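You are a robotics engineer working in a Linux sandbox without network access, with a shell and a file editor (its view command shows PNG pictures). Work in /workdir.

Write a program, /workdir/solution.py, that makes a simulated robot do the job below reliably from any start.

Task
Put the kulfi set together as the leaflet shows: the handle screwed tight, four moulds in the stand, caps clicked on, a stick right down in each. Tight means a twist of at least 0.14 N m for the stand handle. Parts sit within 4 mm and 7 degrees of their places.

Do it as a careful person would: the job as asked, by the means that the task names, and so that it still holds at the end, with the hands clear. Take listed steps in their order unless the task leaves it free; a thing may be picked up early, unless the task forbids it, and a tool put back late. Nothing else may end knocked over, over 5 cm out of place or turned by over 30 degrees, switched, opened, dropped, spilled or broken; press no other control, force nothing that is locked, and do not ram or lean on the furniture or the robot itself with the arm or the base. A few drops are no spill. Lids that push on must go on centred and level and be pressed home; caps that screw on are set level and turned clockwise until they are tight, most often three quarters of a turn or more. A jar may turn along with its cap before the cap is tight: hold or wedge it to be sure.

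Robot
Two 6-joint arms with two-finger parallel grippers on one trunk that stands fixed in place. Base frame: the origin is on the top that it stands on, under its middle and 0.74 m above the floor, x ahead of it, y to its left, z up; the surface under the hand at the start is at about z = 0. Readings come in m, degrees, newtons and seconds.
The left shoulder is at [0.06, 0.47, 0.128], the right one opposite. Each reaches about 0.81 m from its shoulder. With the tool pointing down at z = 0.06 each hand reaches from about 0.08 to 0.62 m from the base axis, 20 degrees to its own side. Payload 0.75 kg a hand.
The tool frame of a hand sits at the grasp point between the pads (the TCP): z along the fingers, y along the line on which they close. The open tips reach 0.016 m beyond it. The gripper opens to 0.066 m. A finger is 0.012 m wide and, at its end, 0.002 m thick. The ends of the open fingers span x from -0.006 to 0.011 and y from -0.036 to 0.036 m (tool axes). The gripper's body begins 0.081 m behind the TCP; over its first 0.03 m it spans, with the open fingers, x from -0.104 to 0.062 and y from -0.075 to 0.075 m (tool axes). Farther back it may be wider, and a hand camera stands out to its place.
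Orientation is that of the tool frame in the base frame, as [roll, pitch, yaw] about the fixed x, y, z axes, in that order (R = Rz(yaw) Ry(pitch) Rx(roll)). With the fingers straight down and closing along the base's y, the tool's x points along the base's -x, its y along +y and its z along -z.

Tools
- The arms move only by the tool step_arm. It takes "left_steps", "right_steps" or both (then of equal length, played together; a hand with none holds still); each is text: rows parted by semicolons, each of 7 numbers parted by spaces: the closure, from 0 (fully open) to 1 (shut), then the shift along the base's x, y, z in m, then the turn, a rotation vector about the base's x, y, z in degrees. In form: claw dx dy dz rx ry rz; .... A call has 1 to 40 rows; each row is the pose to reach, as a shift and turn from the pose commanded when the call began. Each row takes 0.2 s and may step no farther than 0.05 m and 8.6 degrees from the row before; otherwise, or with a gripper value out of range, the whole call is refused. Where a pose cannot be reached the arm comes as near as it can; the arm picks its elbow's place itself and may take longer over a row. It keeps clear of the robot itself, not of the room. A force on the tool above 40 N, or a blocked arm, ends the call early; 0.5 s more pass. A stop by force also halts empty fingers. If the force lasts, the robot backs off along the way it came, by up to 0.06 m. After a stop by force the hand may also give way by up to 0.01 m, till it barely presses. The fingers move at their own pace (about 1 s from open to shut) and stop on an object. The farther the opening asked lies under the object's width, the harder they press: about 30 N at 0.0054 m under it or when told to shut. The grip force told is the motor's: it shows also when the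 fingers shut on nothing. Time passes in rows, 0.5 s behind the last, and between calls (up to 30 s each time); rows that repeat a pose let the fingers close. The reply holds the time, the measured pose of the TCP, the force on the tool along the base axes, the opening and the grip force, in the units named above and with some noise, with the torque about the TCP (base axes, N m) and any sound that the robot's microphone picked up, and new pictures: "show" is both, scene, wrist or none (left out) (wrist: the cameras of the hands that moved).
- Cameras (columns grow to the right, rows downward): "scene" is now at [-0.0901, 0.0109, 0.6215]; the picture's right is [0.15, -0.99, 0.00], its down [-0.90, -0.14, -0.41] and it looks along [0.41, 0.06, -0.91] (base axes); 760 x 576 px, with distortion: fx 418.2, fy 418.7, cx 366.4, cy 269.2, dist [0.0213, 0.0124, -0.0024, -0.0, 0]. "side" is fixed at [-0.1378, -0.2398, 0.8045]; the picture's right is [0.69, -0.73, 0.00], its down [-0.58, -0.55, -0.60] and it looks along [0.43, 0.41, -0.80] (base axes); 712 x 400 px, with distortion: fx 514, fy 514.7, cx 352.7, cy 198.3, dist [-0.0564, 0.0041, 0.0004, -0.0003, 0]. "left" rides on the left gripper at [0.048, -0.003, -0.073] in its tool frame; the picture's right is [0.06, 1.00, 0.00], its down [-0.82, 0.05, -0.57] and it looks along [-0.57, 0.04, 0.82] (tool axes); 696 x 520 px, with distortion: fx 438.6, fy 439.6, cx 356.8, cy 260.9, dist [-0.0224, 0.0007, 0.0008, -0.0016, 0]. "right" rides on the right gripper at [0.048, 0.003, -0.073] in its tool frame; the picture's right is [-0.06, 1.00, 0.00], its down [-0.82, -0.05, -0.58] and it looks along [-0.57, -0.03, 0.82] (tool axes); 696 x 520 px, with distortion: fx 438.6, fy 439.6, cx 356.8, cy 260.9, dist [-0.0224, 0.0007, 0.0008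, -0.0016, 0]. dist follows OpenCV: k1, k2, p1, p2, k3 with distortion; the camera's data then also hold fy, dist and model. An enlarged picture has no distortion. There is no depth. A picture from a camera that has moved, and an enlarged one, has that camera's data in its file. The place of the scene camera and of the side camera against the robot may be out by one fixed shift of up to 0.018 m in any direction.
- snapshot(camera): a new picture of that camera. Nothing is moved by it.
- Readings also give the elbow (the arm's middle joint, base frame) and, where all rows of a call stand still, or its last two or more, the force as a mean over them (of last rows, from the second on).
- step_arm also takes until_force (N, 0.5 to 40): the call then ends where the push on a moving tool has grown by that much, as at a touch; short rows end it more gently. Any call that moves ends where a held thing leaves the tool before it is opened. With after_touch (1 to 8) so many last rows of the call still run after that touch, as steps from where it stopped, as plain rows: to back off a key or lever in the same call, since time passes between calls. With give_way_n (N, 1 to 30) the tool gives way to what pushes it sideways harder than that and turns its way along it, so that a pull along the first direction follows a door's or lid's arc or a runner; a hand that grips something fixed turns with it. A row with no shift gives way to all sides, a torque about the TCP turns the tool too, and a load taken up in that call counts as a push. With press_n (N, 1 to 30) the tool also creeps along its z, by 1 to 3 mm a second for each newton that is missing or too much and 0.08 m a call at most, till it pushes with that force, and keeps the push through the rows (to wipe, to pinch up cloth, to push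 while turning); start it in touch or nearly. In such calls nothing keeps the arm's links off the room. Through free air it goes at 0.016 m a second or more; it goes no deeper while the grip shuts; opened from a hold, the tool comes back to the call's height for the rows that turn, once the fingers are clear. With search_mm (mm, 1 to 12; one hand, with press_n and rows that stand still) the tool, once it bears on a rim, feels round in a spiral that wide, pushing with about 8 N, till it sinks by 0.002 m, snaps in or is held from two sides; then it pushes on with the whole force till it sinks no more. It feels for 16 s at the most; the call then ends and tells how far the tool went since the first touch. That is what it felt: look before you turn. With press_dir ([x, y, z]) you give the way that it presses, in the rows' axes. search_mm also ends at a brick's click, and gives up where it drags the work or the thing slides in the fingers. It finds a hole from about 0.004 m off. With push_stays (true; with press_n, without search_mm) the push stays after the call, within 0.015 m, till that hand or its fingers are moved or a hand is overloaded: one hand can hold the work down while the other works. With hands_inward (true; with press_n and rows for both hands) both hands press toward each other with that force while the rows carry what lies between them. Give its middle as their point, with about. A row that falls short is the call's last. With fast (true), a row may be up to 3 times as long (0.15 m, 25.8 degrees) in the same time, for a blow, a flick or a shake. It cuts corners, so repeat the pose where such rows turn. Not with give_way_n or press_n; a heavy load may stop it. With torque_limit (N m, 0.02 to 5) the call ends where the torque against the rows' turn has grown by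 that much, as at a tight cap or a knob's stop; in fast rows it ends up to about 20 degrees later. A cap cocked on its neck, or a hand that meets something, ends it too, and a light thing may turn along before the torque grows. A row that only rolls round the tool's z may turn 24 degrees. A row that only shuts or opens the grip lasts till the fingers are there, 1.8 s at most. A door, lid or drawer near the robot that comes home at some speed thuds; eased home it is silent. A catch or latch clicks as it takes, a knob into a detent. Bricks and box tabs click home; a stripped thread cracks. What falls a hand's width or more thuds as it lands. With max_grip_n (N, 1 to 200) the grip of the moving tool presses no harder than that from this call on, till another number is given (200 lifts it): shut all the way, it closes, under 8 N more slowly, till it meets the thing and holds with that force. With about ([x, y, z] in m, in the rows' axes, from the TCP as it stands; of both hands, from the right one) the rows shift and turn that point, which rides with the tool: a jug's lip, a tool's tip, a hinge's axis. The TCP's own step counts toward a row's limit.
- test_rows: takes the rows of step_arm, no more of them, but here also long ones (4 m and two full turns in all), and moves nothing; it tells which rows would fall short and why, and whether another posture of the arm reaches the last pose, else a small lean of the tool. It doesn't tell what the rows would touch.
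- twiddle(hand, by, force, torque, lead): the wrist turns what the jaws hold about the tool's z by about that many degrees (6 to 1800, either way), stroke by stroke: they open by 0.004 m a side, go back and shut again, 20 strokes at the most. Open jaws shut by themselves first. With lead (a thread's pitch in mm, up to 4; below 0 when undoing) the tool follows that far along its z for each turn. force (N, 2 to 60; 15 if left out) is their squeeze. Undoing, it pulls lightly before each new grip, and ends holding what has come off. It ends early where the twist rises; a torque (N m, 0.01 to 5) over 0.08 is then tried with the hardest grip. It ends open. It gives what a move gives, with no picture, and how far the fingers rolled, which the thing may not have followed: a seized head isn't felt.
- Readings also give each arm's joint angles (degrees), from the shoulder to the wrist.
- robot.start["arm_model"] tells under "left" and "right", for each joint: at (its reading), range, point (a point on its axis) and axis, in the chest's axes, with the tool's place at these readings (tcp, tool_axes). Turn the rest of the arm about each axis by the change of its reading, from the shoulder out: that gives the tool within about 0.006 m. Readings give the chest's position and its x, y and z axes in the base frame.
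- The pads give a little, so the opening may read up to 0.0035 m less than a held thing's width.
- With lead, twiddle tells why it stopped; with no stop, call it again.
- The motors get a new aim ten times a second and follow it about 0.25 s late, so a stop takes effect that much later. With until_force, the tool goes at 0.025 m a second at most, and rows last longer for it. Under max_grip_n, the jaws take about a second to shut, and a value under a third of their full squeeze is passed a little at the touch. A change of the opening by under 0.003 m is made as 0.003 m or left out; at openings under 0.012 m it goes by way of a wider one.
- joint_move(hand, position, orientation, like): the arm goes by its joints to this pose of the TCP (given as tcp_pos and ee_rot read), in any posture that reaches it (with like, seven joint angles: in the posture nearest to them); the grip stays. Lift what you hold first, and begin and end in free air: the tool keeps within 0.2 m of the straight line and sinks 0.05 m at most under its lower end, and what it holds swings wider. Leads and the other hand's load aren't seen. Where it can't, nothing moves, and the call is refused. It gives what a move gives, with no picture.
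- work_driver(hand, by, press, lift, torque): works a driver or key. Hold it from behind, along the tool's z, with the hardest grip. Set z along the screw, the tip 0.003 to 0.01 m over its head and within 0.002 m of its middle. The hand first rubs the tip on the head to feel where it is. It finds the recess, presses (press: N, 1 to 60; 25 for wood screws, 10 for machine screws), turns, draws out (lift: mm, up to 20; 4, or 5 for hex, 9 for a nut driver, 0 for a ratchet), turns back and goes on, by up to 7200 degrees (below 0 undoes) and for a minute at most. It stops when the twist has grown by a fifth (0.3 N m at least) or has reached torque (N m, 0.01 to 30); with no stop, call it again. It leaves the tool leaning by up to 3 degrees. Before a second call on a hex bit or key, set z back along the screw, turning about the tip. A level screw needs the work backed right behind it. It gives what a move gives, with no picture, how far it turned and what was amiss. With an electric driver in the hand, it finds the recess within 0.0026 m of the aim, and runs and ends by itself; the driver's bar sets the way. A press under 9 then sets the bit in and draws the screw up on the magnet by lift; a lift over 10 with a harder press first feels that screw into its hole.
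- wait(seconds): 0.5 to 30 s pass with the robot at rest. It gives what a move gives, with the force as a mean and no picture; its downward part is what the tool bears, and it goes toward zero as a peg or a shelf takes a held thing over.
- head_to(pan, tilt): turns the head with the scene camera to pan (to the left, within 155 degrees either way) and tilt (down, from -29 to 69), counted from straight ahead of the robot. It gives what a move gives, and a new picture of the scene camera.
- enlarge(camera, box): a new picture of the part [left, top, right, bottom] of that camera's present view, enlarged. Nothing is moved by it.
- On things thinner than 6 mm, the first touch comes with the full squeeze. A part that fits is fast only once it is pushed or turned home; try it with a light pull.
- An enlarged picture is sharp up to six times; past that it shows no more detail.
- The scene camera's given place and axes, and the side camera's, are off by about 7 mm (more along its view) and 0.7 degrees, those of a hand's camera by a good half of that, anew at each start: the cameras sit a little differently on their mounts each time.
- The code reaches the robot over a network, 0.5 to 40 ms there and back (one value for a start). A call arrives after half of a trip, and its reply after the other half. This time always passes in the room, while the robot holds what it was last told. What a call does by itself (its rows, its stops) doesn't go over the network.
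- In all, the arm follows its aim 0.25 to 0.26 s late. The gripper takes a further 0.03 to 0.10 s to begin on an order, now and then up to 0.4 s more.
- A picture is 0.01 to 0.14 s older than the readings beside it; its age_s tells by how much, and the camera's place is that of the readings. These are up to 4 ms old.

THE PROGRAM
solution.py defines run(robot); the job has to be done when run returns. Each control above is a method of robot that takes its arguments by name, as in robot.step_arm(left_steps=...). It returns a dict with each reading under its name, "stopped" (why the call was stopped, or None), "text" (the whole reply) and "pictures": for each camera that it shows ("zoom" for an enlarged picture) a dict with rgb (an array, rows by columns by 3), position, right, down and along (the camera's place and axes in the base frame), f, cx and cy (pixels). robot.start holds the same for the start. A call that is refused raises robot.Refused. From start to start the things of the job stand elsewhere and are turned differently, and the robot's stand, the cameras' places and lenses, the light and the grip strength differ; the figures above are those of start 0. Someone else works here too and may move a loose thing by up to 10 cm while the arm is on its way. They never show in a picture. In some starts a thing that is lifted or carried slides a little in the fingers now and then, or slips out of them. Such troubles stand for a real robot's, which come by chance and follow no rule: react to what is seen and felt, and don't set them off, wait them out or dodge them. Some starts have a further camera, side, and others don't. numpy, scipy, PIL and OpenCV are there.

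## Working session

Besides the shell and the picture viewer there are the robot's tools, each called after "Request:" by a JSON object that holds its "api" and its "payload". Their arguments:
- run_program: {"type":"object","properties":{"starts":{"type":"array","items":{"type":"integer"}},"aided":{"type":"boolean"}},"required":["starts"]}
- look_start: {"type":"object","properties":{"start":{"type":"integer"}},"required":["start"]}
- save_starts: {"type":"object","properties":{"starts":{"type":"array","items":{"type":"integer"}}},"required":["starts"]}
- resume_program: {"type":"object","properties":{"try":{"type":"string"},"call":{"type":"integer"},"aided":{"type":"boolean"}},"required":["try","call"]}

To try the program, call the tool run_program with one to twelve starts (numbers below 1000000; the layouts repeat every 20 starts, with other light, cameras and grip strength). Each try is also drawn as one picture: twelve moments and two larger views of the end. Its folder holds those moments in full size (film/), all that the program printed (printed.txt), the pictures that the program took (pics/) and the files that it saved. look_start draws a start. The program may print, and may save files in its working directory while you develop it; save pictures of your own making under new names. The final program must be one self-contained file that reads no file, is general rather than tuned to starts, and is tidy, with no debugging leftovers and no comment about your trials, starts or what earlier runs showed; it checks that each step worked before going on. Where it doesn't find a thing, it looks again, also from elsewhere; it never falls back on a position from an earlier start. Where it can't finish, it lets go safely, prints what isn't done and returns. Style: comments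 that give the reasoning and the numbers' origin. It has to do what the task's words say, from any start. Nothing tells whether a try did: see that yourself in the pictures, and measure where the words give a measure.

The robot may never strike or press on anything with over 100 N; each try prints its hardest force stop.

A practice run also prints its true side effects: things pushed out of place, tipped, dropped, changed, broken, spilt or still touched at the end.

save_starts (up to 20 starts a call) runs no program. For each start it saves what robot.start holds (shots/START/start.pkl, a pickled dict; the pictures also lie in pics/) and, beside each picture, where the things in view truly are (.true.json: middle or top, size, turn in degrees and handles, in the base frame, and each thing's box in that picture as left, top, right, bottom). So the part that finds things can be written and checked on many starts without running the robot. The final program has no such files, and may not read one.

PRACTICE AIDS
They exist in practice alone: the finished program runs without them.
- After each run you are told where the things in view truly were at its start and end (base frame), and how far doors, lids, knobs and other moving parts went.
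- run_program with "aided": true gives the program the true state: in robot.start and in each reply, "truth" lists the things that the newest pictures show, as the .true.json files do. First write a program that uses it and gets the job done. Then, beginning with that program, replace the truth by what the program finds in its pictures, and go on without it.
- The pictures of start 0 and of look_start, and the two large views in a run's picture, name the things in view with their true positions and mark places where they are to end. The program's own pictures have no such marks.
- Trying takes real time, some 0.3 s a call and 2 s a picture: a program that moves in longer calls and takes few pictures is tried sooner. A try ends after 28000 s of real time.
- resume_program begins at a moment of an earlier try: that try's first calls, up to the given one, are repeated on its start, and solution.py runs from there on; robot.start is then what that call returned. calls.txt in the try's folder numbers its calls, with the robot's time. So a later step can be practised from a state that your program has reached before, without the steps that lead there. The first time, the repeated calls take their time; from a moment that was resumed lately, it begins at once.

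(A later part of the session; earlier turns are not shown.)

```bash
cd /workdir; python3 -c "
import json,pickle,numpy as np
for s in range(20):
    t=json.load(open(f'shots/{s}/pics/000_scene.true.json'))['things']
    d=pickle.load(open(f'shots/{s}/start.pkl','rb'))
    print('==',s,d['left_tcp_pos'],d['right_tcp_pos'],d['head pan, tilt'],d['pictures']['scene']['position'],list(d['pictures']),d['arm_model']['left']['point'][1],d['arm_model']['right']['point'][1], d['chest position'])
    for n in ['kulfi stand','mould tray','cap tray','stand handle','kulfi mould','mould cap','kulfi stick']:
        print('   ',n,[(x['centre'],x['yaw'],x['tilt']) for x in t if x['name']==n], [x['size'] for x in t if x['name']==n][:1])
    print('    other',[x for x in t if x['name'] not in ['kulfi stand','mould tray','cap tray','stand handle','kulfi mould','mould cap','kulfi stick']])
"
python3 -c "
import cv2,numpy as np
for k in range(2):
    ims=[cv2.imread(f'/workdir/shots/{s}/pics/000_scene.png') for s in range(10*k,10*k+10)]
    ims=[cv2.resize(i[:360],(608,288)) for i in ims]+[np.zeros((288,608,3),np.uint8)]*2
    cv2.imwrite(f'/workdir/m{k}.png',np.vstack([np.hstack(ims[3*r:3*r+3]) for r in range(4)]))
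"
```

```text
== 0 [0.3474, 0.2318, 0.2147] [0.3428, -0.0739, 0.2128] [8.8, 65.6] [-0.0901  0.0109  0.6215] ['scene', 'right', 'left', 'side'] [0.06, 0.47, 0.0] [0.06, -0.47, 0.0] [0.0002, -0.0002, 0.1279]
    kulfi stand [([0.313, 0.115, 0.032], -74.0, 0)] [[0.152, 0.152, 0.063]]
    mould tray [([0.31, 0.335, 0.013], -90.0, 0)] [[0.19, 0.27, 0.026]]
    cap tray [([0.31, -0.115, 0.018], -90.0, 0)] [[0.23, 0.27, 0.036]]
    stand handle [([0.408, -0.18, 0.065], -90.0, 0)] [[0.028, 0.028, 0.121]]
    kulfi mould [([0.246, 0.375, 0.03], -90.0, 90), ([0.246, 0.295, 0.03], -90.0, 90), ([0.374, 0.375, 0.03], -90.0, 90), ([0.374, 0.295, 0.03], -90.0, 90)] [[0.04, 0.04, 0.088]]
    mould cap [([0.217, -0.045, 0.015], -90.0, 0), ([0.279, -0.1, 0.015], -90.0, 0), ([0.341, -0.045, 0.015], -90.0, 0), ([0.403, -0.1, 0.015], -90.0, 0)] [[0.048, 0.048, 0.022]]
    kulfi stick [([0.215, -0.18, 0.072], -90.0, 0), ([0.259, -0.182, 0.072], -90.0, 1), ([0.303, -0.18, 0.072], -90.0, 2), ([0.35, -0.18, 0.072], -90.0, 0)] [[0.005, 0.005, 0.135]]
    other []
== 1 [0.3738, 0.3716, 0.2891] [0.3499, -0.0351, 0.2127] [9.7, 56.8] [-0.0767  0.0144  0.6335] ['scene', 'right', 'left', 'side'] [0.06, 0.47, 0.0] [0.06, -0.47, 0.0] [-0.0001, 0.0, 0.128]
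    kulfi stand [([0.315, 0.189, 0.032], -89.0, 0)] [[0.152, 0.152, 0.063]]
    mould tray [] []
    cap tray [([0.306, -0.064, 0.018], -89.0, 0)] [[0.23, 0.27, 0.036]]
    stand handle [([0.405, -0.128, 0.065], -89.0, 0)] [[0.028, 0.028, 0.121]]
    kulfi mould [([0.246, 0.425, 0.03], -90.0, 90), ([0.246, 0.345, 0.03], -90.0, 90), ([0.374, 0.425, 0.03], -90.0, 90), ([0.374, 0.345, 0.03], -90.0, 90)] [[0.04, 0.04, 0.088]]
    mould cap [([0.212, 0.005, 0.015], -89.0, 0), ([0.275, -0.049, 0.015], -89.0, 0), ([0.336, 0.006, 0.015], -89.0, 0), ([0.399, -0.048, 0.015], -89.0, 0)] [[0.048, 0.048, 0.022]]
    kulfi stick [([0.212, -0.13, 0.072], -89.0, 0), ([0.256, -0.131, 0.072], -89.0, 1), ([0.3, -0.129, 0.072], -89.0, 2), ([0.347, -0.129, 0.072], -89.0, 0)] [[0.005, 0.005, 0.135]]
    other [{'name': 'kulfi leaflet', 'centre': [0.568, 0.081, 0.133], 'size': [0.42, 0.193, 0.265], 'yaw': -93.0, 'tilt': 0, 'foot_top_z': [0.0, 0.265], 'box': [290, 23, 506, 227]}]
== 2 [0.2869, -0.0085, 0.2131] [0.384, -0.3851, 0.2426] [2.3, 59.5] [-0.0796  0.0032  0.6296] ['scene', 'right', 'left', 'side'] [0.06, 0.47, 0.0] [0.06, -0.47, 0.0] [0.0001, -0.0001, 0.128]
    kulfi stand [([0.355, -0.046, 0.032], -87.0, 0)] [[0.152, 0.152, 0.063]]
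    mould tray [([0.36, 0.185, 0.013], -90.0, 0)] [[0.19, 0.27, 0.026]]
    cap tray [([0.36, -0.265, 0.018], -90.0, 0)] [[0.23, 0.27, 0.036]]
    stand handle [([0.458, -0.33, 0.065], -90.0, 0)] [[0.028, 0.028, 0.121]]
    kulfi mould [([0.296, 0.225, 0.03], -90.0, 90), ([0.296, 0.145, 0.03], -90.0, 90), ([0.424, 0.225, 0.03], -90.0, 90), ([0.424, 0.145, 0.03], -90.0, 90)] [[0.04, 0.04, 0.088]]
    mould cap [([0.267, -0.195, 0.015], -90.0, 0), ([0.329, -0.25, 0.015], -90.0, 0), ([0.391, -0.195, 0.015], -90.0, 0), ([0.453, -0.25, 0.015], -90.0, 0)] [[0.048, 0.048, 0.022]]
    kulfi stick [([0.265, -0.33, 0.072], -90.0, 0), ([0.309, -0.332, 0.072], -90.0, 1), ([0.353, -0.33, 0.072], -90.0, 2), ([0.4, -0.33, 0.072], -90.0, 0)] [[0.005, 0.005, 0.135]]
    other []
== 3 [0.3383, 0.1032, 0.2546] [0.3112, -0.1676, 0.2616] [13.4, 62.7] [-0.0865  0.0175  0.6253] ['scene', 'right', 'left', 'side'] [0.06, 0.47, 0.0] [0.06, -0.47, 0.0] [-0.0001, -0.0, 0.1281]
    kulfi stand [([0.301, 0.069, 0.032], -103.0, 0)] [[0.152, 0.152, 0.063]]
    mould tray [([0.31, 0.285, 0.013], -90.0, 0)] [[0.19, 0.27, 0.026]]
    cap tray [([0.31, -0.165, 0.018], -90.0, 0)] [[0.23, 0.27, 0.036]]
    stand handle [([0.408, -0.23, 0.065], -90.0, 0)] [[0.028, 0.028, 0.121]]
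    kulfi mould [([0.246, 0.325, 0.03], -90.0, 90), ([0.246, 0.245, 0.03], -90.0, 90), ([0.374, 0.325, 0.03], -90.0, 90), ([0.374, 0.245, 0.03], -90.0, 90)] [[0.04, 0.04, 0.088]]
    mould cap [([0.217, -0.095, 0.015], -90.0, 0), ([0.279, -0.15, 0.015], -90.0, 0), ([0.341, -0.095, 0.015], -90.0, 0), ([0.403, -0.15, 0.015], -90.0, 0)] [[0.048, 0.048, 0.022]]
    kulfi stick [([0.215, -0.23, 0.072], -90.0, 0), ([0.26, -0.232, 0.072], -90.0, 1), ([0.303, -0.23, 0.072], -90.0, 2), ([0.35, -0.23, 0.072], -90.0, 0)] [[0.005, 0.005, 0.135]]
    other []
== 4 [0.3336, 0.1153, 0.2151] [0.3285, -0.1268, 0.2153] [-0.4, 57.0] [-7.580e-02 -6.000e-04  6.332e-01] ['scene', 'right', 'left', 'side'] [0.06, 0.47, 0.0] [0.06, -0.47, 0.0] [-0.0001, -0.0002, 0.128]
    kulfi stand [([0.311, 0.062, 0.032], -169.0, 0)] [[0.152, 0.152, 0.063]]
    mould tray [([0.31, 0.285, 0.013], -90.0, 0)] [[0.19, 0.27, 0.026]]
    cap tray [([0.31, -0.165, 0.018], -90.0, 0)] [[0.23, 0.27, 0.036]]
    stand handle [([0.408, -0.23, 0.065], -90.0, 0)] [[0.028, 0.028, 0.121]]
    kulfi mould [([0.246, 0.325, 0.03], -90.0, 90), ([0.246, 0.245, 0.03], -90.0, 90), ([0.374, 0.325, 0.03], -90.0, 90), ([0.374, 0.245, 0.03], -90.0, 90)] [[0.04, 0.04, 0.088]]
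    mould cap [([0.217, -0.095, 0.015], -90.0, 0), ([0.279, -0.15, 0.015], -90.0, 0), ([0.341, -0.095, 0.015], -90.0, 0), ([0.403, -0.15, 0.015], -90.0, 0)] [[0.048, 0.048, 0.022]]
    kulfi stick [([0.215, -0.23, 0.072], -90.0, 0), ([0.259, -0.232, 0.072], -90.0, 1), ([0.303, -0.23, 0.072], -90.0, 2), ([0.35, -0.23, 0.072], -90.0, 0)] [[0.005, 0.005, 0.135]]
    other []
== 5 [0.3645, 0.3356, 0.2368] [0.3494, -0.0336, 0.2124] [9.0, 53.6] [-0.072   0.0139  0.6383] ['scene', 'right', 'left', 'side'] [0.06, 0.47, 0.0] [0.06, -0.47, 0.0] [0.0001, -0.0001, 0.1281]
    kulfi stand [([0.358, 0.186, 0.032], -89.0, 0)] [[0.152, 0.152, 0.063]]
    mould tray [([0.36, 0.385, 0.013], -90.0, 0)] [[0.19, 0.27, 0.026]]
    cap tray [([0.36, -0.065, 0.018], -90.0, 0)] [[0.23, 0.27, 0.036]]
    stand handle [([0.458, -0.13, 0.065], -90.0, 0)] [[0.028, 0.028, 0.121]]
    kulfi mould [([0.296, 0.425, 0.03], -90.0, 90), ([0.296, 0.345, 0.03], -90.0, 90), ([0.424, 0.425, 0.03], -90.0, 90), ([0.424, 0.345, 0.03], -90.0, 90)] [[0.04, 0.04, 0.088]]
    mould cap [([0.267, 0.005, 0.015], -90.0, 0), ([0.329, -0.05, 0.015], -90.0, 0), ([0.391, 0.005, 0.015], -90.0, 0), ([0.453, -0.05, 0.015], -90.0, 0)] [[0.048, 0.048, 0.022]]
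    kulfi stick [([0.265, -0.13, 0.072], -90.0, 0), ([0.31, -0.132, 0.072], -90.0, 1), ([0.353, -0.13, 0.072], -90.0, 2), ([0.4, -0.13, 0.072], -90.0, 0)] [[0.005, 0.005, 0.135]]
    other []
== 6 [0.3335, 0.1136, 0.2132] [0.3593, -0.212, 0.2149] [9.7, 65.2] [-0.0896  0.012   0.6221] ['scene', 'right', 'left', 'side'] [0.06, 0.47, 0.0] [0.06, -0.47, 0.0] [-0.0001, 0.0, 0.128]
    kulfi stand [([0.32, 0.051, 0.032], -96.0, 0)] [[0.152, 0.152, 0.063]]
    mould tray [([0.31, 0.285, 0.013], -90.0, 0)] [[0.19, 0.27, 0.026]]
    cap tray [([0.31, -0.165, 0.018], -90.0, 0)] [[0.23, 0.27, 0.036]]
    stand handle [([0.408, -0.23, 0.065], -90.0, 0)] [[0.028, 0.028, 0.121]]
    kulfi mould [([0.246, 0.325, 0.03], -90.0, 90), ([0.246, 0.245, 0.03], -90.0, 90), ([0.374, 0.325, 0.03], -90.0, 90), ([0.374, 0.245, 0.03], -90.0, 90)] [[0.04, 0.04, 0.088]]
    mould cap [([0.217, -0.095, 0.015], -90.0, 0), ([0.279, -0.15, 0.015], -90.0, 0), ([0.341, -0.095, 0.015], -90.0, 0), ([0.403, -0.15, 0.015], -90.0, 0)] [[0.048, 0.048, 0.022]]
    kulfi stick [([0.215, -0.23, 0.072], -90.0, 0), ([0.259, -0.232, 0.072], -90.0, 1), ([0.303, -0.23, 0.072], -90.0, 2), ([0.35, -0.23, 0.072], -90.0, 0)] [[0.005, 0.005, 0.135]]
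    other []
== 7 [0.3409, 0.0899, 0.2132] [0.3264, -0.1316, 0.2142] [-0.2, 49.5] [-6.550e-02 -4.000e-04  6.449e-01] ['scene', 'right', 'left', 'side'] [0.06, 0.47, 0.0] [0.06, -0.47, 0.0] [-0.0, -0.0001, 0.1281]
    kulfi stand [([0.366, 0.058, 0.032], -99.0, 0)] [[0.152, 0.152, 0.063]]
    mould tray [([0.36, 0.285, 0.013], -90.0, 0)] [[0.19, 0.27, 0.026]]
    cap tray [([0.36, -0.165, 0.018], -90.0, 0)] [[0.23, 0.27, 0.036]]
    stand handle [([0.458, -0.23, 0.065], -90.0, 0)] [[0.028, 0.028, 0.121]]
    kulfi mould [([0.296, 0.325, 0.03], -90.0, 90), ([0.296, 0.245, 0.03], -90.0, 90), ([0.424, 0.325, 0.03], -90.0, 90), ([0.424, 0.245, 0.03], -90.0, 90)] [[0.04, 0.04, 0.088]]
    mould cap [([0.267, -0.095, 0.015], -90.0, 0), ([0.329, -0.15, 0.015], -90.0, 0), ([0.391, -0.095, 0.015], -90.0, 0), ([0.453, -0.15, 0.015], -90.0, 0)] [[0.048, 0.048, 0.022]]
    kulfi stick [([0.265, -0.23, 0.072], -90.0, 0), ([0.31, -0.232, 0.072], -90.0, 1), ([0.353, -0.23, 0.072], -90.0, 2), ([0.4, -0.23, 0.072], -90.0, 0)] [[0.005, 0.005, 0.135]]
    other []
== 8 [0.3485, 0.0523, 0.2127] [0.3004, -0.1856, 0.2751] [-9.2, 59.5] [-0.0804 -0.0128  0.6296] ['scene', 'right', 'left', 'side'] [0.06, 0.47, 0.0] [0.06, -0.47, 0.0] [-0.0, -0.0, 0.128]
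    kulfi stand [([0.26, 0.037, 0.032], -90.0, 0)] [[0.152, 0.152, 0.063]]
    mould tray [] []
    cap tray [([0.248, -0.218, 0.018], -86.0, 0)] [[0.23, 0.27, 0.036]]
    stand handle [([0.351, -0.275, 0.065], -86.0, 0)] [[0.028, 0.028, 0.121]]
    kulfi mould [([0.196, 0.275, 0.03], -90.0, 90), ([0.196, 0.195, 0.03], -90.0, 90), ([0.324, 0.275, 0.03], -90.0, 90), ([0.324, 0.195, 0.03], -90.0, 90)] [[0.04, 0.04, 0.088]]
    mould cap [([0.15, -0.156, 0.015], -86.0, 0), ([0.216, -0.206, 0.015], -86.0, 0), ([0.274, -0.146, 0.015], -86.0, 0), ([0.34, -0.196, 0.015], -86.0, 0)] [[0.048, 0.048, 0.022]]
    kulfi stick [([0.159, -0.291, 0.072], -86.0, 0), ([0.203, -0.289, 0.072], -85.0, 1), ([0.246, -0.284, 0.072], -86.0, 2), ([0.293, -0.28, 0.072], -86.0, 0)] [[0.005, 0.005, 0.135]]
    other [{'name': 'kulfi leaflet', 'centre': [0.513, -0.124, 0.133], 'size': [0.42, 0.193, 0.265], 'yaw': -91.0, 'tilt': 0, 'foot_top_z': [0.0, 0.265], 'box': [289, 77, 469, 227]}]
== 9 [0.3252, 0.1377, 0.2552] [0.3302, -0.1208, 0.2139] [8.0, 53.4] [-0.0715  0.0124  0.6386] ['scene', 'right', 'left', 'side'] [0.06, 0.47, 0.0] [0.06, -0.47, 0.0] [-0.0001, 0.0001, 0.1281]
    kulfi stand [([0.364, 0.1, 0.032], -88.0, 0)] [[0.152, 0.152, 0.063]]
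    mould tray [([0.352, 0.322, 0.013], -102.0, 0)] [[0.19, 0.27, 0.026]]
    cap tray [([0.36, -0.115, 0.018], -90.0, 0)] [[0.23, 0.27, 0.036]]
    stand handle [([0.458, -0.18, 0.065], -90.0, 0)] [[0.028, 0.028, 0.121]]
    kulfi mould [([0.298, 0.374, 0.03], -102.0, 90), ([0.281, 0.296, 0.03], -102.0, 90), ([0.423, 0.348, 0.03], -102.0, 90), ([0.406, 0.269, 0.03], -102.0, 90)] [[0.04, 0.04, 0.088]]
    mould cap [([0.267, -0.045, 0.015], -90.0, 0), ([0.329, -0.1, 0.015], -90.0, 0), ([0.391, -0.045, 0.015], -90.0, 0), ([0.453, -0.1, 0.015], -90.0, 0)] [[0.048, 0.048, 0.022]]
    kulfi stick [([0.265, -0.18, 0.072], -90.0, 0), ([0.309, -0.182, 0.072], -90.0, 1), ([0.353, -0.18, 0.072], -90.0, 2), ([0.4, -0.18, 0.072], -90.0, 0)] [[0.005, 0.005, 0.135]]
    other []
== 10 [0.343, 0.0799, 0.2132] [0.3539, -0.2207, 0.2147] [1.0, 49.4] [-0.0654  0.0016  0.6451] ['scene', 'right', 'left', 'side'] [0.06, 0.47, 0.0] [0.06, -0.47, 0.0] [-0.0, 0.0001, 0.1279]
    kulfi stand [([0.308, 0.046, 0.032], -87.0, 0)] [[0.152, 0.152, 0.063]]
    mould tray [] []
    cap tray [([0.31, -0.165, 0.018], -90.0, 0)] [[0.23, 0.27, 0.036]]
    stand handle [([0.408, -0.23, 0.065], -90.0, 0)] [[0.028, 0.028, 0.121]]
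    kulfi mould [([0.246, 0.325, 0.03], -90.0, 90), ([0.246, 0.245, 0.03], -90.0, 90), ([0.374, 0.325, 0.03], -90.0, 90), ([0.374, 0.245, 0.03], -90.0, 90)] [[0.04, 0.04, 0.088]]
    mould cap [([0.217, -0.095, 0.015], -90.0, 0), ([0.279, -0.15, 0.015], -90.0, 0), ([0.341, -0.095, 0.015], -90.0, 0), ([0.403, -0.15, 0.015], -90.0, 0)] [[0.048, 0.048, 0.022]]
    kulfi stick [([0.215, -0.23, 0.072], -90.0, 0), ([0.259, -0.232, 0.072], -90.0, 1), ([0.303, -0.23, 0.072], -90.0, 2), ([0.35, -0.23, 0.072], -90.0, 0)] [[0.005, 0.005, 0.135]]
    other [{'name': 'kulfi leaflet', 'centre': [0.573, -0.112, 0.133], 'size': [0.42, 0.193, 0.265], 'yaw': -90.0, 'tilt': 0, 'foot_top_z': [0.0, 0.265], 'box': [327, 113, 549, 270]}]
== 11 [0.2876, 0.011, 0.2124] [0.3492, -0.3203, 0.2159] [3.5, 55.4] [-0.0737  0.0053  0.6355] ['scene', 'right', 'left', 'side'] [0.06, 0.47, 0.0] [0.06, -0.47, 0.0] [0.0, 0.0002, 0.1279]
    kulfi stand [([0.36, -0.056, 0.032], -90.0, 0)] [[0.152, 0.152, 0.063]]
    mould tray [([0.352, 0.171, 0.013], -95.0, 0)] [[0.19, 0.27, 0.026]]
    cap tray [([0.36, -0.265, 0.018], -90.0, 0)] [[0.23, 0.27, 0.036]]
    stand handle [([0.458, -0.33, 0.065], -90.0, 0)] [[0.028, 0.028, 0.121]]
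    kulfi mould [([0.292, 0.217, 0.03], -95.0, 90), ([0.285, 0.137, 0.03], -95.0, 90), ([0.42, 0.206, 0.03], -95.0, 90), ([0.412, 0.126, 0.03], -95.0, 90)] [[0.04, 0.04, 0.088]]
    mould cap [([0.267, -0.195, 0.015], -90.0, 0), ([0.329, -0.25, 0.015], -90.0, 0), ([0.391, -0.195, 0.015], -90.0, 0), ([0.453, -0.25, 0.015], -90.0, 0)] [[0.048, 0.048, 0.022]]
    kulfi stick [([0.265, -0.33, 0.072], -90.0, 0), ([0.31, -0.332, 0.072], -90.0, 1), ([0.353, -0.33, 0.072], -90.0, 2), ([0.4, -0.33, 0.072], -90.0, 0)] [[0.005, 0.005, 0.135]]
    other []
== 12 [0.2997, 0.1886, 0.2821] [0.3314, -0.1172, 0.2141] [10.8, 48.8] [-0.0663  0.0179  0.6462] ['scene', 'right', 'left', 'side'] [0.06, 0.47, 0.0] [0.06, -0.47, 0.0] [0.0001, -0.0002, 0.1279]
    kulfi stand [([0.353, 0.133, 0.032], -87.0, 0)] [[0.152, 0.152, 0.063]]
    mould tray [([0.36, 0.335, 0.013], -90.0, 0)] [[0.19, 0.27, 0.026]]
    cap tray [([0.36, -0.115, 0.018], -90.0, 0)] [[0.23, 0.27, 0.036]]
    stand handle [([0.458, -0.18, 0.065], -90.0, 0)] [[0.028, 0.028, 0.121]]
    kulfi mould [([0.296, 0.375, 0.03], -90.0, 90), ([0.296, 0.295, 0.03], -90.0, 90), ([0.424, 0.375, 0.03], -90.0, 90), ([0.424, 0.295, 0.03], -90.0, 90)] [[0.04, 0.04, 0.088]]
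    mould cap [([0.267, -0.045, 0.015], -90.0, 0), ([0.329, -0.1, 0.015], -90.0, 0), ([0.391, -0.045, 0.015], -90.0, 0), ([0.453, -0.1, 0.015], -90.0, 0)] [[0.048, 0.048, 0.022]]
    kulfi stick [([0.265, -0.18, 0.072], -90.0, 0), ([0.309, -0.182, 0.072], -90.0, 1), ([0.353, -0.18, 0.072], -90.0, 2), ([0.4, -0.18, 0.072], -90.0, 0)] [[0.005, 0.005, 0.135]]
    other []
== 13 [0.2868, 0.0207, 0.2124] [0.3188, -0.2716, 0.2978] [-4.7, 59.9] [-0.0804 -0.0065  0.629 ] ['scene', 'right', 'left', 'side'] [0.06, 0.47, 0.0] [0.06, -0.47, 0.0] [-0.0, -0.0002, 0.1279]
    kulfi stand [([0.251, 0.028, 0.032], -80.0, 0)] [[0.152, 0.152, 0.063]]
    mould tray [] []
    cap tray [([0.258, -0.22, 0.018], -86.0, 0)] [[0.23, 0.27, 0.036]]
    stand handle [([0.359, -0.279, 0.065], -86.0, 0)] [[0.028, 0.028, 0.121]]
    kulfi mould [([0.184, 0.273, 0.03], -84.0, 90), ([0.193, 0.193, 0.03], -84.0, 90), ([0.311, 0.287, 0.03], -84.0, 90), ([0.32, 0.207, 0.03], -84.0, 90)] [[0.04, 0.04, 0.088]]
    mould cap [([0.16, -0.156, 0.015], -86.0, 0), ([0.226, -0.207, 0.015], -86.0, 0), ([0.284, -0.148, 0.015], -86.0, 0), ([0.349, -0.199, 0.015], -86.0, 0)] [[0.048, 0.048, 0.022]]
    kulfi stick [([0.167, -0.29, 0.072], -86.0, 0), ([0.211, -0.289, 0.072], -86.0, 1), ([0.255, -0.285, 0.072], -86.0, 2), ([0.301, -0.282, 0.072], -87.0, 0)] [[0.005, 0.005, 0.135]]
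    other [{'name': 'kulfi leaflet', 'centre': [0.518, -0.113, 0.133], 'size': [0.42, 0.193, 0.265], 'yaw': -91.0, 'tilt': 0, 'foot_top_z': [0.0, 0.265], 'box': [287, 33, 523, 218]}]
== 14 [0.3899, 0.336, 0.2685] [0.2866, -0.0186, 0.2131] [16.9, 62.8] [-0.0879  0.0219  0.6251] ['scene', 'right', 'left', 'side'] [0.06, 0.47, 0.0] [0.06, -0.47, 0.0] [-0.0, -0.0001, 0.1279]
    kulfi stand [([0.316, 0.169, 0.032], -89.0, 0)] [[0.152, 0.152, 0.063]]
    mould tray [([0.31, 0.385, 0.013], -90.0, 0)] [[0.19, 0.27, 0.026]]
    cap tray [([0.31, -0.065, 0.018], -90.0, 0)] [[0.23, 0.27, 0.036]]
    stand handle [([0.408, -0.13, 0.065], -90.0, 0)] [[0.028, 0.028, 0.121]]
    kulfi mould [([0.246, 0.425, 0.03], -90.0, 90), ([0.246, 0.345, 0.03], -90.0, 90), ([0.374, 0.425, 0.03], -90.0, 90), ([0.374, 0.345, 0.03], -90.0, 90)] [[0.04, 0.04, 0.088]]
    mould cap [([0.217, 0.005, 0.015], -90.0, 0), ([0.279, -0.05, 0.015], -90.0, 0), ([0.341, 0.005, 0.015], -90.0, 0), ([0.403, -0.05, 0.015], -90.0, 0)] [[0.048, 0.048, 0.022]]
    kulfi stick [([0.215, -0.13, 0.072], -90.0, 0), ([0.259, -0.132, 0.072], -90.0, 1), ([0.303, -0.13, 0.072], -90.0, 2), ([0.35, -0.13, 0.072], -90.0, 0)] [[0.005, 0.005, 0.135]]
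    other []
== 15 [0.3368, 0.1039, 0.2136] [0.3726, -0.187, 0.2146] [13.4, 57.9] [-0.0794  0.0192  0.6318] ['scene', 'right', 'left', 'side'] [0.06, 0.47, 0.0] [0.06, -0.47, 0.0] [0.0001, -0.0001, 0.128]
    kulfi stand [([0.3, 0.064, 0.032], -77.0, 0)] [[0.152, 0.152, 0.063]]
    mould tray [([0.31, 0.285, 0.013], -90.0, 0)] [[0.19, 0.27, 0.026]]
    cap tray [([0.31, -0.165, 0.018], -90.0, 0)] [[0.23, 0.27, 0.036]]
    stand handle [([0.408, -0.23, 0.065], -90.0, 0)] [[0.028, 0.028, 0.121]]
    kulfi mould [([0.246, 0.325, 0.03], -90.0, 90), ([0.246, 0.245, 0.03], -90.0, 90), ([0.374, 0.325, 0.03], -90.0, 90), ([0.374, 0.245, 0.03], -90.0, 90)] [[0.04, 0.04, 0.088]]
    mould cap [([0.217, -0.095, 0.015], -90.0, 0), ([0.279, -0.15, 0.015], -90.0, 0), ([0.341, -0.095, 0.015], -90.0, 0), ([0.403, -0.15, 0.015], -90.0, 0)] [[0.048, 0.048, 0.022]]
    kulfi stick [([0.215, -0.23, 0.072], -90.0, 0), ([0.259, -0.232, 0.072], -90.0, 1), ([0.303, -0.23, 0.072], -90.0, 2), ([0.35, -0.23, 0.072], -90.0, 0)] [[0.005, 0.005, 0.135]]
    other []
== 16 [0.3496, 0.2287, 0.2147] [0.2803, -0.0626, 0.2644] [19.1, 53.6] [-0.0758  0.0292  0.6384] ['scene', 'right', 'left', 'side'] [0.06, 0.47, 0.0] [0.06, -0.47, 0.0] [0.0, 0.0, 0.128]
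    kulfi stand [([0.366, 0.19, 0.032], -93.0, 0)] [[0.152, 0.152, 0.063]]
    mould tray [([0.36, 0.385, 0.013], -90.0, 0)] [[0.19, 0.27, 0.026]]
    cap tray [([0.36, -0.065, 0.018], -90.0, 0)] [[0.23, 0.27, 0.036]]
    stand handle [([0.458, -0.13, 0.065], -90.0, 0)] [[0.028, 0.028, 0.121]]
    kulfi mould [([0.296, 0.425, 0.03], -90.0, 90), ([0.296, 0.345, 0.03], -90.0, 90), ([0.424, 0.425, 0.03], -90.0, 90), ([0.424, 0.345, 0.03], -90.0, 90)] [[0.04, 0.04, 0.088]]
    mould cap [([0.267, 0.005, 0.015], -90.0, 0), ([0.329, -0.05, 0.015], -90.0, 0), ([0.391, 0.005, 0.015], -90.0, 0), ([0.453, -0.05, 0.015], -90.0, 0)] [[0.048, 0.048, 0.022]]
    kulfi stick [([0.265, -0.13, 0.072], -90.0, 0), ([0.309, -0.132, 0.072], -90.0, 1), ([0.353, -0.13, 0.072], -90.0, 2), ([0.4, -0.13, 0.072], -90.0, 0)] [[0.005, 0.005, 0.135]]
    other []
== 17 [0.3754, 0.1833, 0.2141] [0.3107, -0.1679, 0.2796] [-0.2, 54.1] [-7.160e-02 -3.000e-04  6.375e-01] ['scene', 'right', 'left', 'side'] [0.06, 0.47, 0.0] [0.06, -0.47, 0.0] [0.0, -0.0001, 0.128]
    kulfi stand [([0.366, 0.089, 0.032], -94.0, 0)] [[0.152, 0.152, 0.063]]
    mould tray [([0.36, 0.285, 0.013], -90.0, 0)] [[0.19, 0.27, 0.026]]
    cap tray [([0.361, -0.163, 0.018], -86.0, 0)] [[0.23, 0.27, 0.036]]
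    stand handle [([0.463, -0.222, 0.065], -86.0, 0)] [[0.028, 0.028, 0.121]]
    kulfi mould [([0.296, 0.325, 0.03], -90.0, 90), ([0.296, 0.245, 0.03], -90.0, 90), ([0.424, 0.325, 0.03], -90.0, 90), ([0.424, 0.245, 0.03], -90.0, 90)] [[0.04, 0.04, 0.088]]
    mould cap [([0.263, -0.099, 0.015], -86.0, 0), ([0.329, -0.15, 0.015], -86.0, 0), ([0.387, -0.091, 0.015], -86.0, 0), ([0.452, -0.142, 0.015], -86.0, 0)] [[0.048, 0.048, 0.022]]
    kulfi stick [([0.27, -0.234, 0.072], -86.0, 0), ([0.314, -0.233, 0.072], -86.0, 1), ([0.358, -0.228, 0.072], -86.0, 2), ([0.405, -0.225, 0.072], -86.0, 0)] [[0.005, 0.005, 0.135]]
    other []
== 18 [0.3482, 0.0581, 0.2373] [0.303, -0.1813, 0.2551] [6.6, 57.0] [-0.0764  0.0096  0.6331] ['scene', 'right', 'left', 'side'] [0.06, 0.47, 0.0] [0.06, -0.47, 0.0] [-0.0001, -0.0, 0.1279]
    kulfi stand [([0.351, 0.016, 0.032], -95.0, 0)] [[0.152, 0.152, 0.063]]
    mould tray [([0.36, 0.235, 0.013], -90.0, 0)] [[0.19, 0.27, 0.026]]
    cap tray [([0.36, -0.215, 0.018], -90.0, 0)] [[0.23, 0.27, 0.036]]
    stand handle [([0.458, -0.28, 0.065], -90.0, 0)] [[0.028, 0.028, 0.121]]
    kulfi mould [([0.296, 0.275, 0.03], -90.0, 90), ([0.296, 0.195, 0.03], -90.0, 90), ([0.424, 0.275, 0.03], -90.0, 90), ([0.424, 0.195, 0.03], -90.0, 90)] [[0.04, 0.04, 0.088]]
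    mould cap [([0.267, -0.145, 0.015], -90.0, 0), ([0.329, -0.2, 0.015], -90.0, 0), ([0.391, -0.145, 0.015], -90.0, 0), ([0.453, -0.2, 0.015], -90.0, 0)] [[0.048, 0.048, 0.022]]
    kulfi stick [([0.265, -0.28, 0.072], -90.0, 0), ([0.31, -0.282, 0.072], -90.0, 1), ([0.353, -0.28, 0.072], -90.0, 2), ([0.4, -0.28, 0.072], -90.0, 0)] [[0.005, 0.005, 0.135]]
    other []
== 19 [0.3274, 0.132, 0.2139] [0.3191, -0.1486, 0.2141] [7.1, 61.9] [-0.0837  0.0094  0.6263] ['scene', 'right', 'left', 'side'] [0.06, 0.47, 0.0] [0.06, -0.47, 0.0] [0.0001, -0.0, 0.1283]
    kulfi stand [([0.303, 0.073, 0.032], -94.0, 0)] [[0.152, 0.152, 0.063]]
    mould tray [([0.31, 0.285, 0.013], -90.0, 0)] [[0.19, 0.27, 0.026]]
    cap tray [([0.31, -0.165, 0.018], -90.0, 0)] [[0.23, 0.27, 0.036]]
    stand handle [([0.408, -0.23, 0.065], -90.0, 0)] [[0.028, 0.028, 0.121]]
    kulfi mould [([0.246, 0.325, 0.03], -90.0, 90), ([0.246, 0.245, 0.03], -90.0, 90), ([0.374, 0.325, 0.03], -90.0, 90), ([0.374, 0.245, 0.03], -90.0, 90)] [[0.04, 0.04, 0.088]]
    mould cap [([0.217, -0.095, 0.015], -90.0, 0), ([0.279, -0.15, 0.015], -90.0, 0), ([0.341, -0.095, 0.015], -90.0, 0), ([0.403, -0.15, 0.015], -90.0, 0)] [[0.048, 0.048, 0.022]]
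    kulfi stick [([0.215, -0.23, 0.072], -90.0, 0), ([0.259, -0.232, 0.072], -90.0, 1), ([0.303, -0.23, 0.072], -90.0, 2), ([0.35, -0.23, 0.072], -90.0, 0)] [[0.005, 0.005, 0.135]]
    other []
```

View /workdir/m0.png

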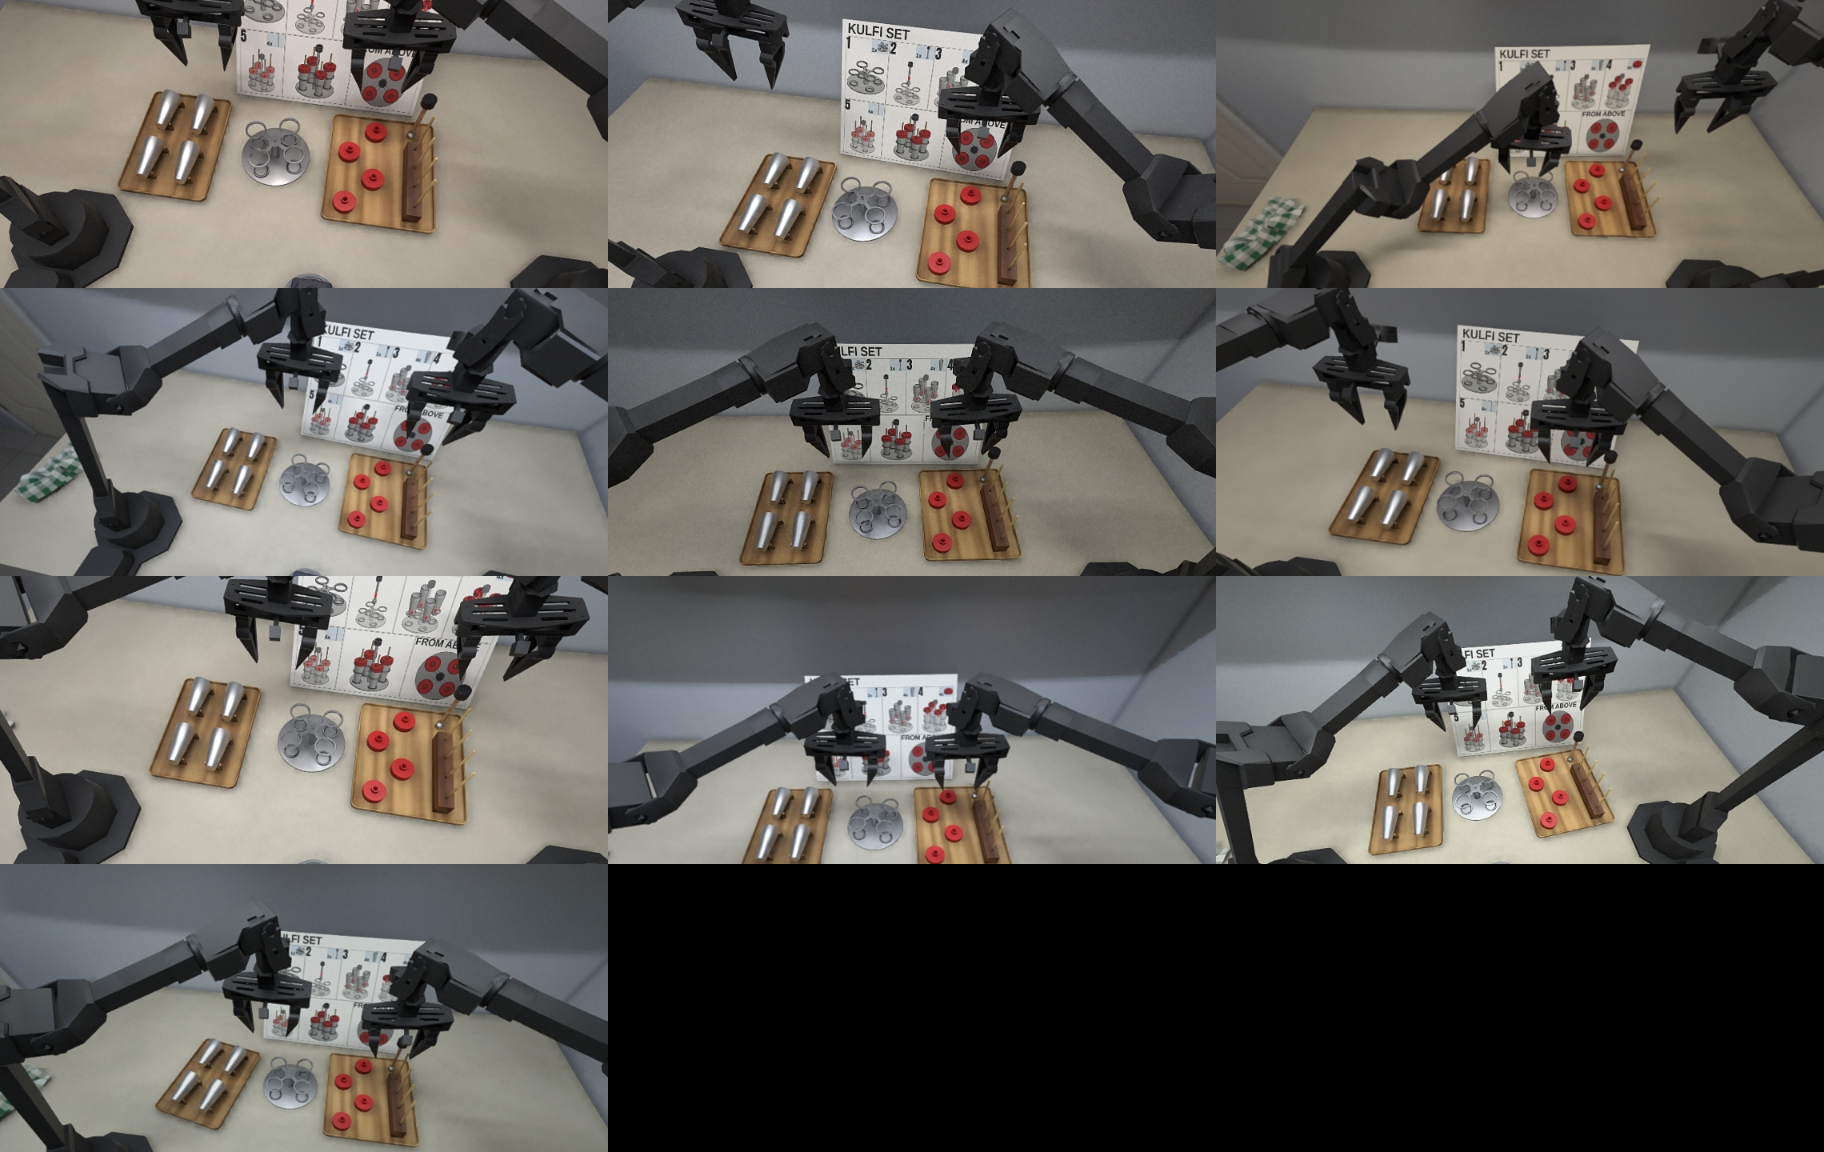

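```bash
cd /workdir; cat > solution.py <<'EOF'
import numpy as np, time, pickle, os, sys
def rows(c, d, n):
    return ";".join(f"{c} " + " ".join(f"{x*(i+1)/n:.5f}" for x in d) for i in range(n))
def box(p, P, r):
    d = np.array(P) - p['position']
    z = d @ p['along']
    u = p['cx'] + p['f'] * (d @ p['right']) / z
    v = p['cy'] + p['f'] * (d @ p['down']) / z
    k = p['f'] * r / z
    H, W = p['rgb'].shape[:2]
    return [int(max(0,u-k)), int(max(0,v-k)), int(min(W,u+k)), int(min(H,v+k))]
def run(robot):
    print(os.getcwd(), sys.version, [a for a in dir(robot)])
    r = robot.step_arm(left_steps=rows(0, [-0.05, 0.3, 0.1, 0, 0, 0], 10), right_steps=rows(0, [-0.05, -0.35, 0.1, 0, 0, 0], 10))
    print(r['text']); print(r.keys())
    r = robot.head_to(pan=0, tilt=45)
    print(r['text'])
    p = r['pictures']['scene']
    for P, rad in [([0.57, 0.0, 0.13], 0.24), ([0.58, 0.1, 0.18], 0.11), ([0.58, -0.1, 0.18], 0.11), ([0.53, 0.08, 0.07], 0.11), ([0.313, 0.115, 0.03], 0.1), ([0.31, 0.335, 0.02], 0.16), ([0.31, -0.115, 0.05], 0.17), ([0.408, -0.18, 0.065], 0.08)]:
        z = robot.enlarge(camera='scene', box=box(p, P, rad))
    print(z['text'], {k: (v if k != 'rgb' else v.shape) for k, v in z['pictures']['zoom'].items()})
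EOF
```

```text
(no output)
```

Request:
{"api": "run_program", "payload": {"starts": [0], "aided": true}}

```text
start 0: the program ran to its end; ended at 4 s after 10 calls; force stops 0; side effects: none; picture: runs/002_start0/film.png
truly, at the start (base frame, m): kulfi stand middle [0.313, 0.115, 0.032], turned -74.0 degrees; kulfi mould middle [0.246, 0.375, 0.03], turned -90.0 degrees; kulfi stick middle [0.215, -0.18, 0.072], turned -90.0 degrees; kulfi mould middle [0.246, 0.295, 0.03], turned -90.0 degrees; kulfi stick middle [0.259, -0.182, 0.072], turned -90.0 degrees; kulfi mould middle [0.374, 0.375, 0.03], turned -90.0 degrees; kulfi stick middle [0.303, -0.18, 0.072], turned -90.0 degrees; kulfi mould middle [0.374, 0.295, 0.03], turned -90.0 degrees; kulfi stick middle [0.35, -0.18, 0.072], turned -90.0 degrees; mould cap middle [0.217, -0.045, 0.015], turned -90.0 degrees; mould cap middle [0.279, -0.1, 0.015], turned -90.0 degrees; mould cap middle [0.341, -0.045, 0.015], turned -90.0 degrees; mould cap middle [0.403, -0.1, 0.015], turned -90.0 degrees; stand handle middle [0.408, -0.18, 0.065], turned -90.0 degrees; cap tray middle [0.31, -0.115, 0.018], turned -90.0 degrees; mould tray middle [0.31, 0.335, 0.013], turned -90.0 degrees
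truly, at the end (base frame, m): kulfi stand middle [0.313, 0.115, 0.032], turned -74.0 degrees; kulfi mould middle [0.246, 0.375, 0.03], turned -90.0 degrees; kulfi stick middle [0.215, -0.18, 0.072], turned -90.0 degrees; kulfi mould middle [0.246, 0.295, 0.03], turned -90.0 degrees; kulfi stick middle [0.259, -0.182, 0.072], turned -90.0 degrees; kulfi mould middle [0.374, 0.375, 0.03], turned -90.0 degrees; kulfi stick middle [0.303, -0.18, 0.072], turned -90.0 degrees; kulfi mould middle [0.374, 0.295, 0.03], turned -90.0 degrees; kulfi stick middle [0.35, -0.18, 0.072], turned -90.0 degrees; mould cap middle [0.217, -0.045, 0.015], turned -90.0 degrees; mould cap middle [0.279, -0.1, 0.015], turned -90.0 degrees; mould cap middle [0.341, -0.045, 0.015], turned -90.0 degrees; mould cap middle [0.403, -0.1, 0.015], turned -90.0 degrees; stand handle middle [0.408, -0.18, 0.065], turned -90.0 degrees; mould tray middle [0.31, 0.335, 0.013], turned -90.0 degrees; cap tray middle [0.31, -0.115, 0.018], turned -90.0 degrees
n', 'start']
time_s: 2.6
left_tcp_pos: [0.2972, 0.5315, 0.3169]
left_ee_rot: [-179.6, -0.9, 179.8]
left_contact_force: [-6.1, -1.5, -6.7]
left_ft_torque: [-0.01, -0.09, 0.06]
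left_gripper_width: 0.066
left_gripper_force: 0.0
left_joint angles: [-14.7, -18.6, 0.0, 92.0, 0.2, 107.5, -14.8]
left_elbow: [0.022, 0.4601, 0.4309]
right_tcp_pos: [0.2914, -0.422, 0.3183]
right_ee_rot: [-179.8, -1.4, -179.6]
right_contact_force: [1.8, 0.0, -1.8]
right_ft_torque: [0.05, -0.03, -0.09]
right_gripper_width: 0.066
right_gripper_force: 0.1
right_joint angles: [11.6, -19.8, 0.0, 92.8, 0.1, 108.5, 11.2]
right_elbow: [0.015, -0.4791, 0.4299]
left joints allow a turn about the tool's z of: [160.0, -190.0]
right joints allow a turn about the tool's z of: [160.0, -180.0]
chest position: [0.0002, -0.0002, 0.1279]
chest axes: [[1.0, 0.0, 0.0], [0.0, 1.0, 0.0], [0.0, 0.0, 1.0]]
head pan, tilt: [8.8, 65.6]
dict_keys(['stopped', 'text', 'time_s', 'left_tcp_pos', 'left_ee_rot', 'left_contact_force', 'left_ft_torque', 'left_gripper_width', 'left_gripper_force', 'left_joint angles', 'left_elbow', 'right_tcp_pos', 'right_ee_rot', 'right_contact_force', 'right_ft_torque', 'right_gripper_width', 'right_gripper_force', 'right_joint angles', 'right_elbow', "left joints allow a turn about the tool's z of", "right joints allow a turn about the tool's z of", 'chest position', 'chest axes', 'head pan, tilt', 'truth', 'pictures'])
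time_s: 3.9
left_tcp_pos: [0.2973, 0.5319, 0.3173]
left_ee_rot: [-179.6, -0.9, 179.8]
left_contact_force: [-4.2, -1.7, -5.0]
left_ft_torque: [0.0, -0.12, 0.06]
left_gripper_width: 0.066
left_gripper_force: 0.0
left_joint angles: [-14.8, -18.5, 0.0, 91.9, 0.2, 107.6, -15.0]
left_elbow: [0.0229, 0.4601, 0.431]
right_tcp_pos: [0.2911, -0.4221, 0.3186]
right_ee_rot: [-179.8, -1.5, -179.5]
right_contact_force: [1.9, 0.9, -2.5]
right_ft_torque: [0.01, -0.06, -0.09]
right_gripper_width: 0.066
right_gripper_force: 0.0
right_joint angles: [11.6, -19.8, 0.0, 92.8, 0.1, 108.5, 11.0]
right_elbow: [0.015, -0.4791, 0.4299]
chest position: [0.0002, -0.0002, 0.1279]
chest axes: [[1.0, 0.0, 0.0], [0.0, 1.0, 0.0], [0.0, 0.0, 1.0]]
head pan, tilt: [0.0, 44.9]
6.46 times; it has an f, cx and cy of its own {'position': array([-6.010e-02, -1.000e-04,  6.527e-01]), 'right': array([-8.e-04, -1.e+00,  0.e+00]), 'down': array([-7.060e-01,  6.000e-04, -7.082e-01]), 'along': array([ 7.082e-01, -6.000e-04, -7.060e-01]), 'f': 2702.5, 'cx': -265.6, 'cy': -18.2, 'age_s': 0.047, 'rgb': (575, 760, 3)}
```

```bash
cd /workdir; ls -R runs/002_start0; head -c 600 runs/002_start0/printed.txt; cat runs/002_start0/calls.txt | cut -c1-200
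```

```text
runs/002_start0:
calls.txt
film
film.png
pics
printed.txt
solution.py

runs/002_start0/film:
00_0s.png
01_0s.png
02_0s.png
03_4s.png
04_4s.png
05_4s.png
06_4s.png
07_4s.png
08_4s.png
09_4s.png
10_4s.png
11_4s.png

runs/002_start0/pics:
000_left.json
000_left.png
000_right.json
000_right.png
000_scene.json
000_scene.png
000_side.json
000_side.png
002_scene.json
002_scene.png
003_zoom.json
003_zoom.png
004_zoom.json
004_zoom.png
005_zoom.json
005_zoom.png
006_zoom.json
006_zoom.png
007_zoom.json
007_zoom.png
008_zoom.json
008_zoom.png
009_zoom.json
009_zoom.png
010_zoom.json
010_zoom.png
/workdir/runs/002_start0 3.13.15 (main, Aug  5 2026, 12:25:43) [GCC 15.3.0] ['Refused', '__class__', '__delattr__', '__dict__', '__dir__', '__doc__', '__eq__', '__firstlineno__', '__format__', '__ge__', '__getattr__', '__getattribute__', '__getstate__', '__gt__', '__hash__', '__init__', '__init_subclass__', '__le__', '__lt__', '__module__', '__ne__', '__new__', '__reduce__', '__reduce_ex__', '__repr__', '__setattr__', '__sizeof__', '__static_attributes__', '__str__', '__subclasshook__', '__weakref__', '_answer', '_n', 'start']
time_s: 2.6
left_tcp_pos: [0.2972, 0.5315, 0.3169]
left_ee_rot: [-11 2.6 s step_arm
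2 3.9 s head_to
3 3.9 s enlarge
4 4.0 s enlarge
5 4.0 s enlarge
6 4.1 s enlarge
7 4.1 s enlarge
8 4.2 s enlarge
9 4.2 s enlarge
10 4.3 s enlarge
```

View /workdir/runs/002_start0/pics/003_zoom.png

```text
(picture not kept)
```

```bash
cd /workdir; cat > mont.py <<'EOF'
import sys, cv2, numpy as np
# usage: mont.py out cols cellw files...
out, cols, w = sys.argv[1], int(sys.argv[2]), int(sys.argv[3])
ims = [cv2.imread(f) for f in sys.argv[4:]]
ims = [cv2.resize(i, (w, int(i.shape[0]*w/i.shape[1])), interpolation=cv2.INTER_AREA) for i in ims]
h = max(i.shape[0] for i in ims)
ims = [np.vstack([i, np.zeros((h-i.shape[0], w, 3), np.uint8)]) for i in ims]
for i, f in zip(ims, sys.argv[4:]):
    cv2.putText(i, f.split('/')[-1][:-4], (4, 14), cv2.FONT_HERSHEY_SIMPLEX, 0.45, (0, 255, 255), 1)
while len(ims) % cols: ims.append(np.zeros((h, w, 3), np.uint8))
cv2.imwrite(out, np.vstack([np.hstack(ims[r:r+cols]) for r in range(0, len(ims), cols)]))
EOF
python3 mont.py m.png 2 700 runs/002_start0/pics/00{4,5,7,8,9}_zoom.png runs/002_start0/pics/010_zoom.png
```

```text
(no output)
```

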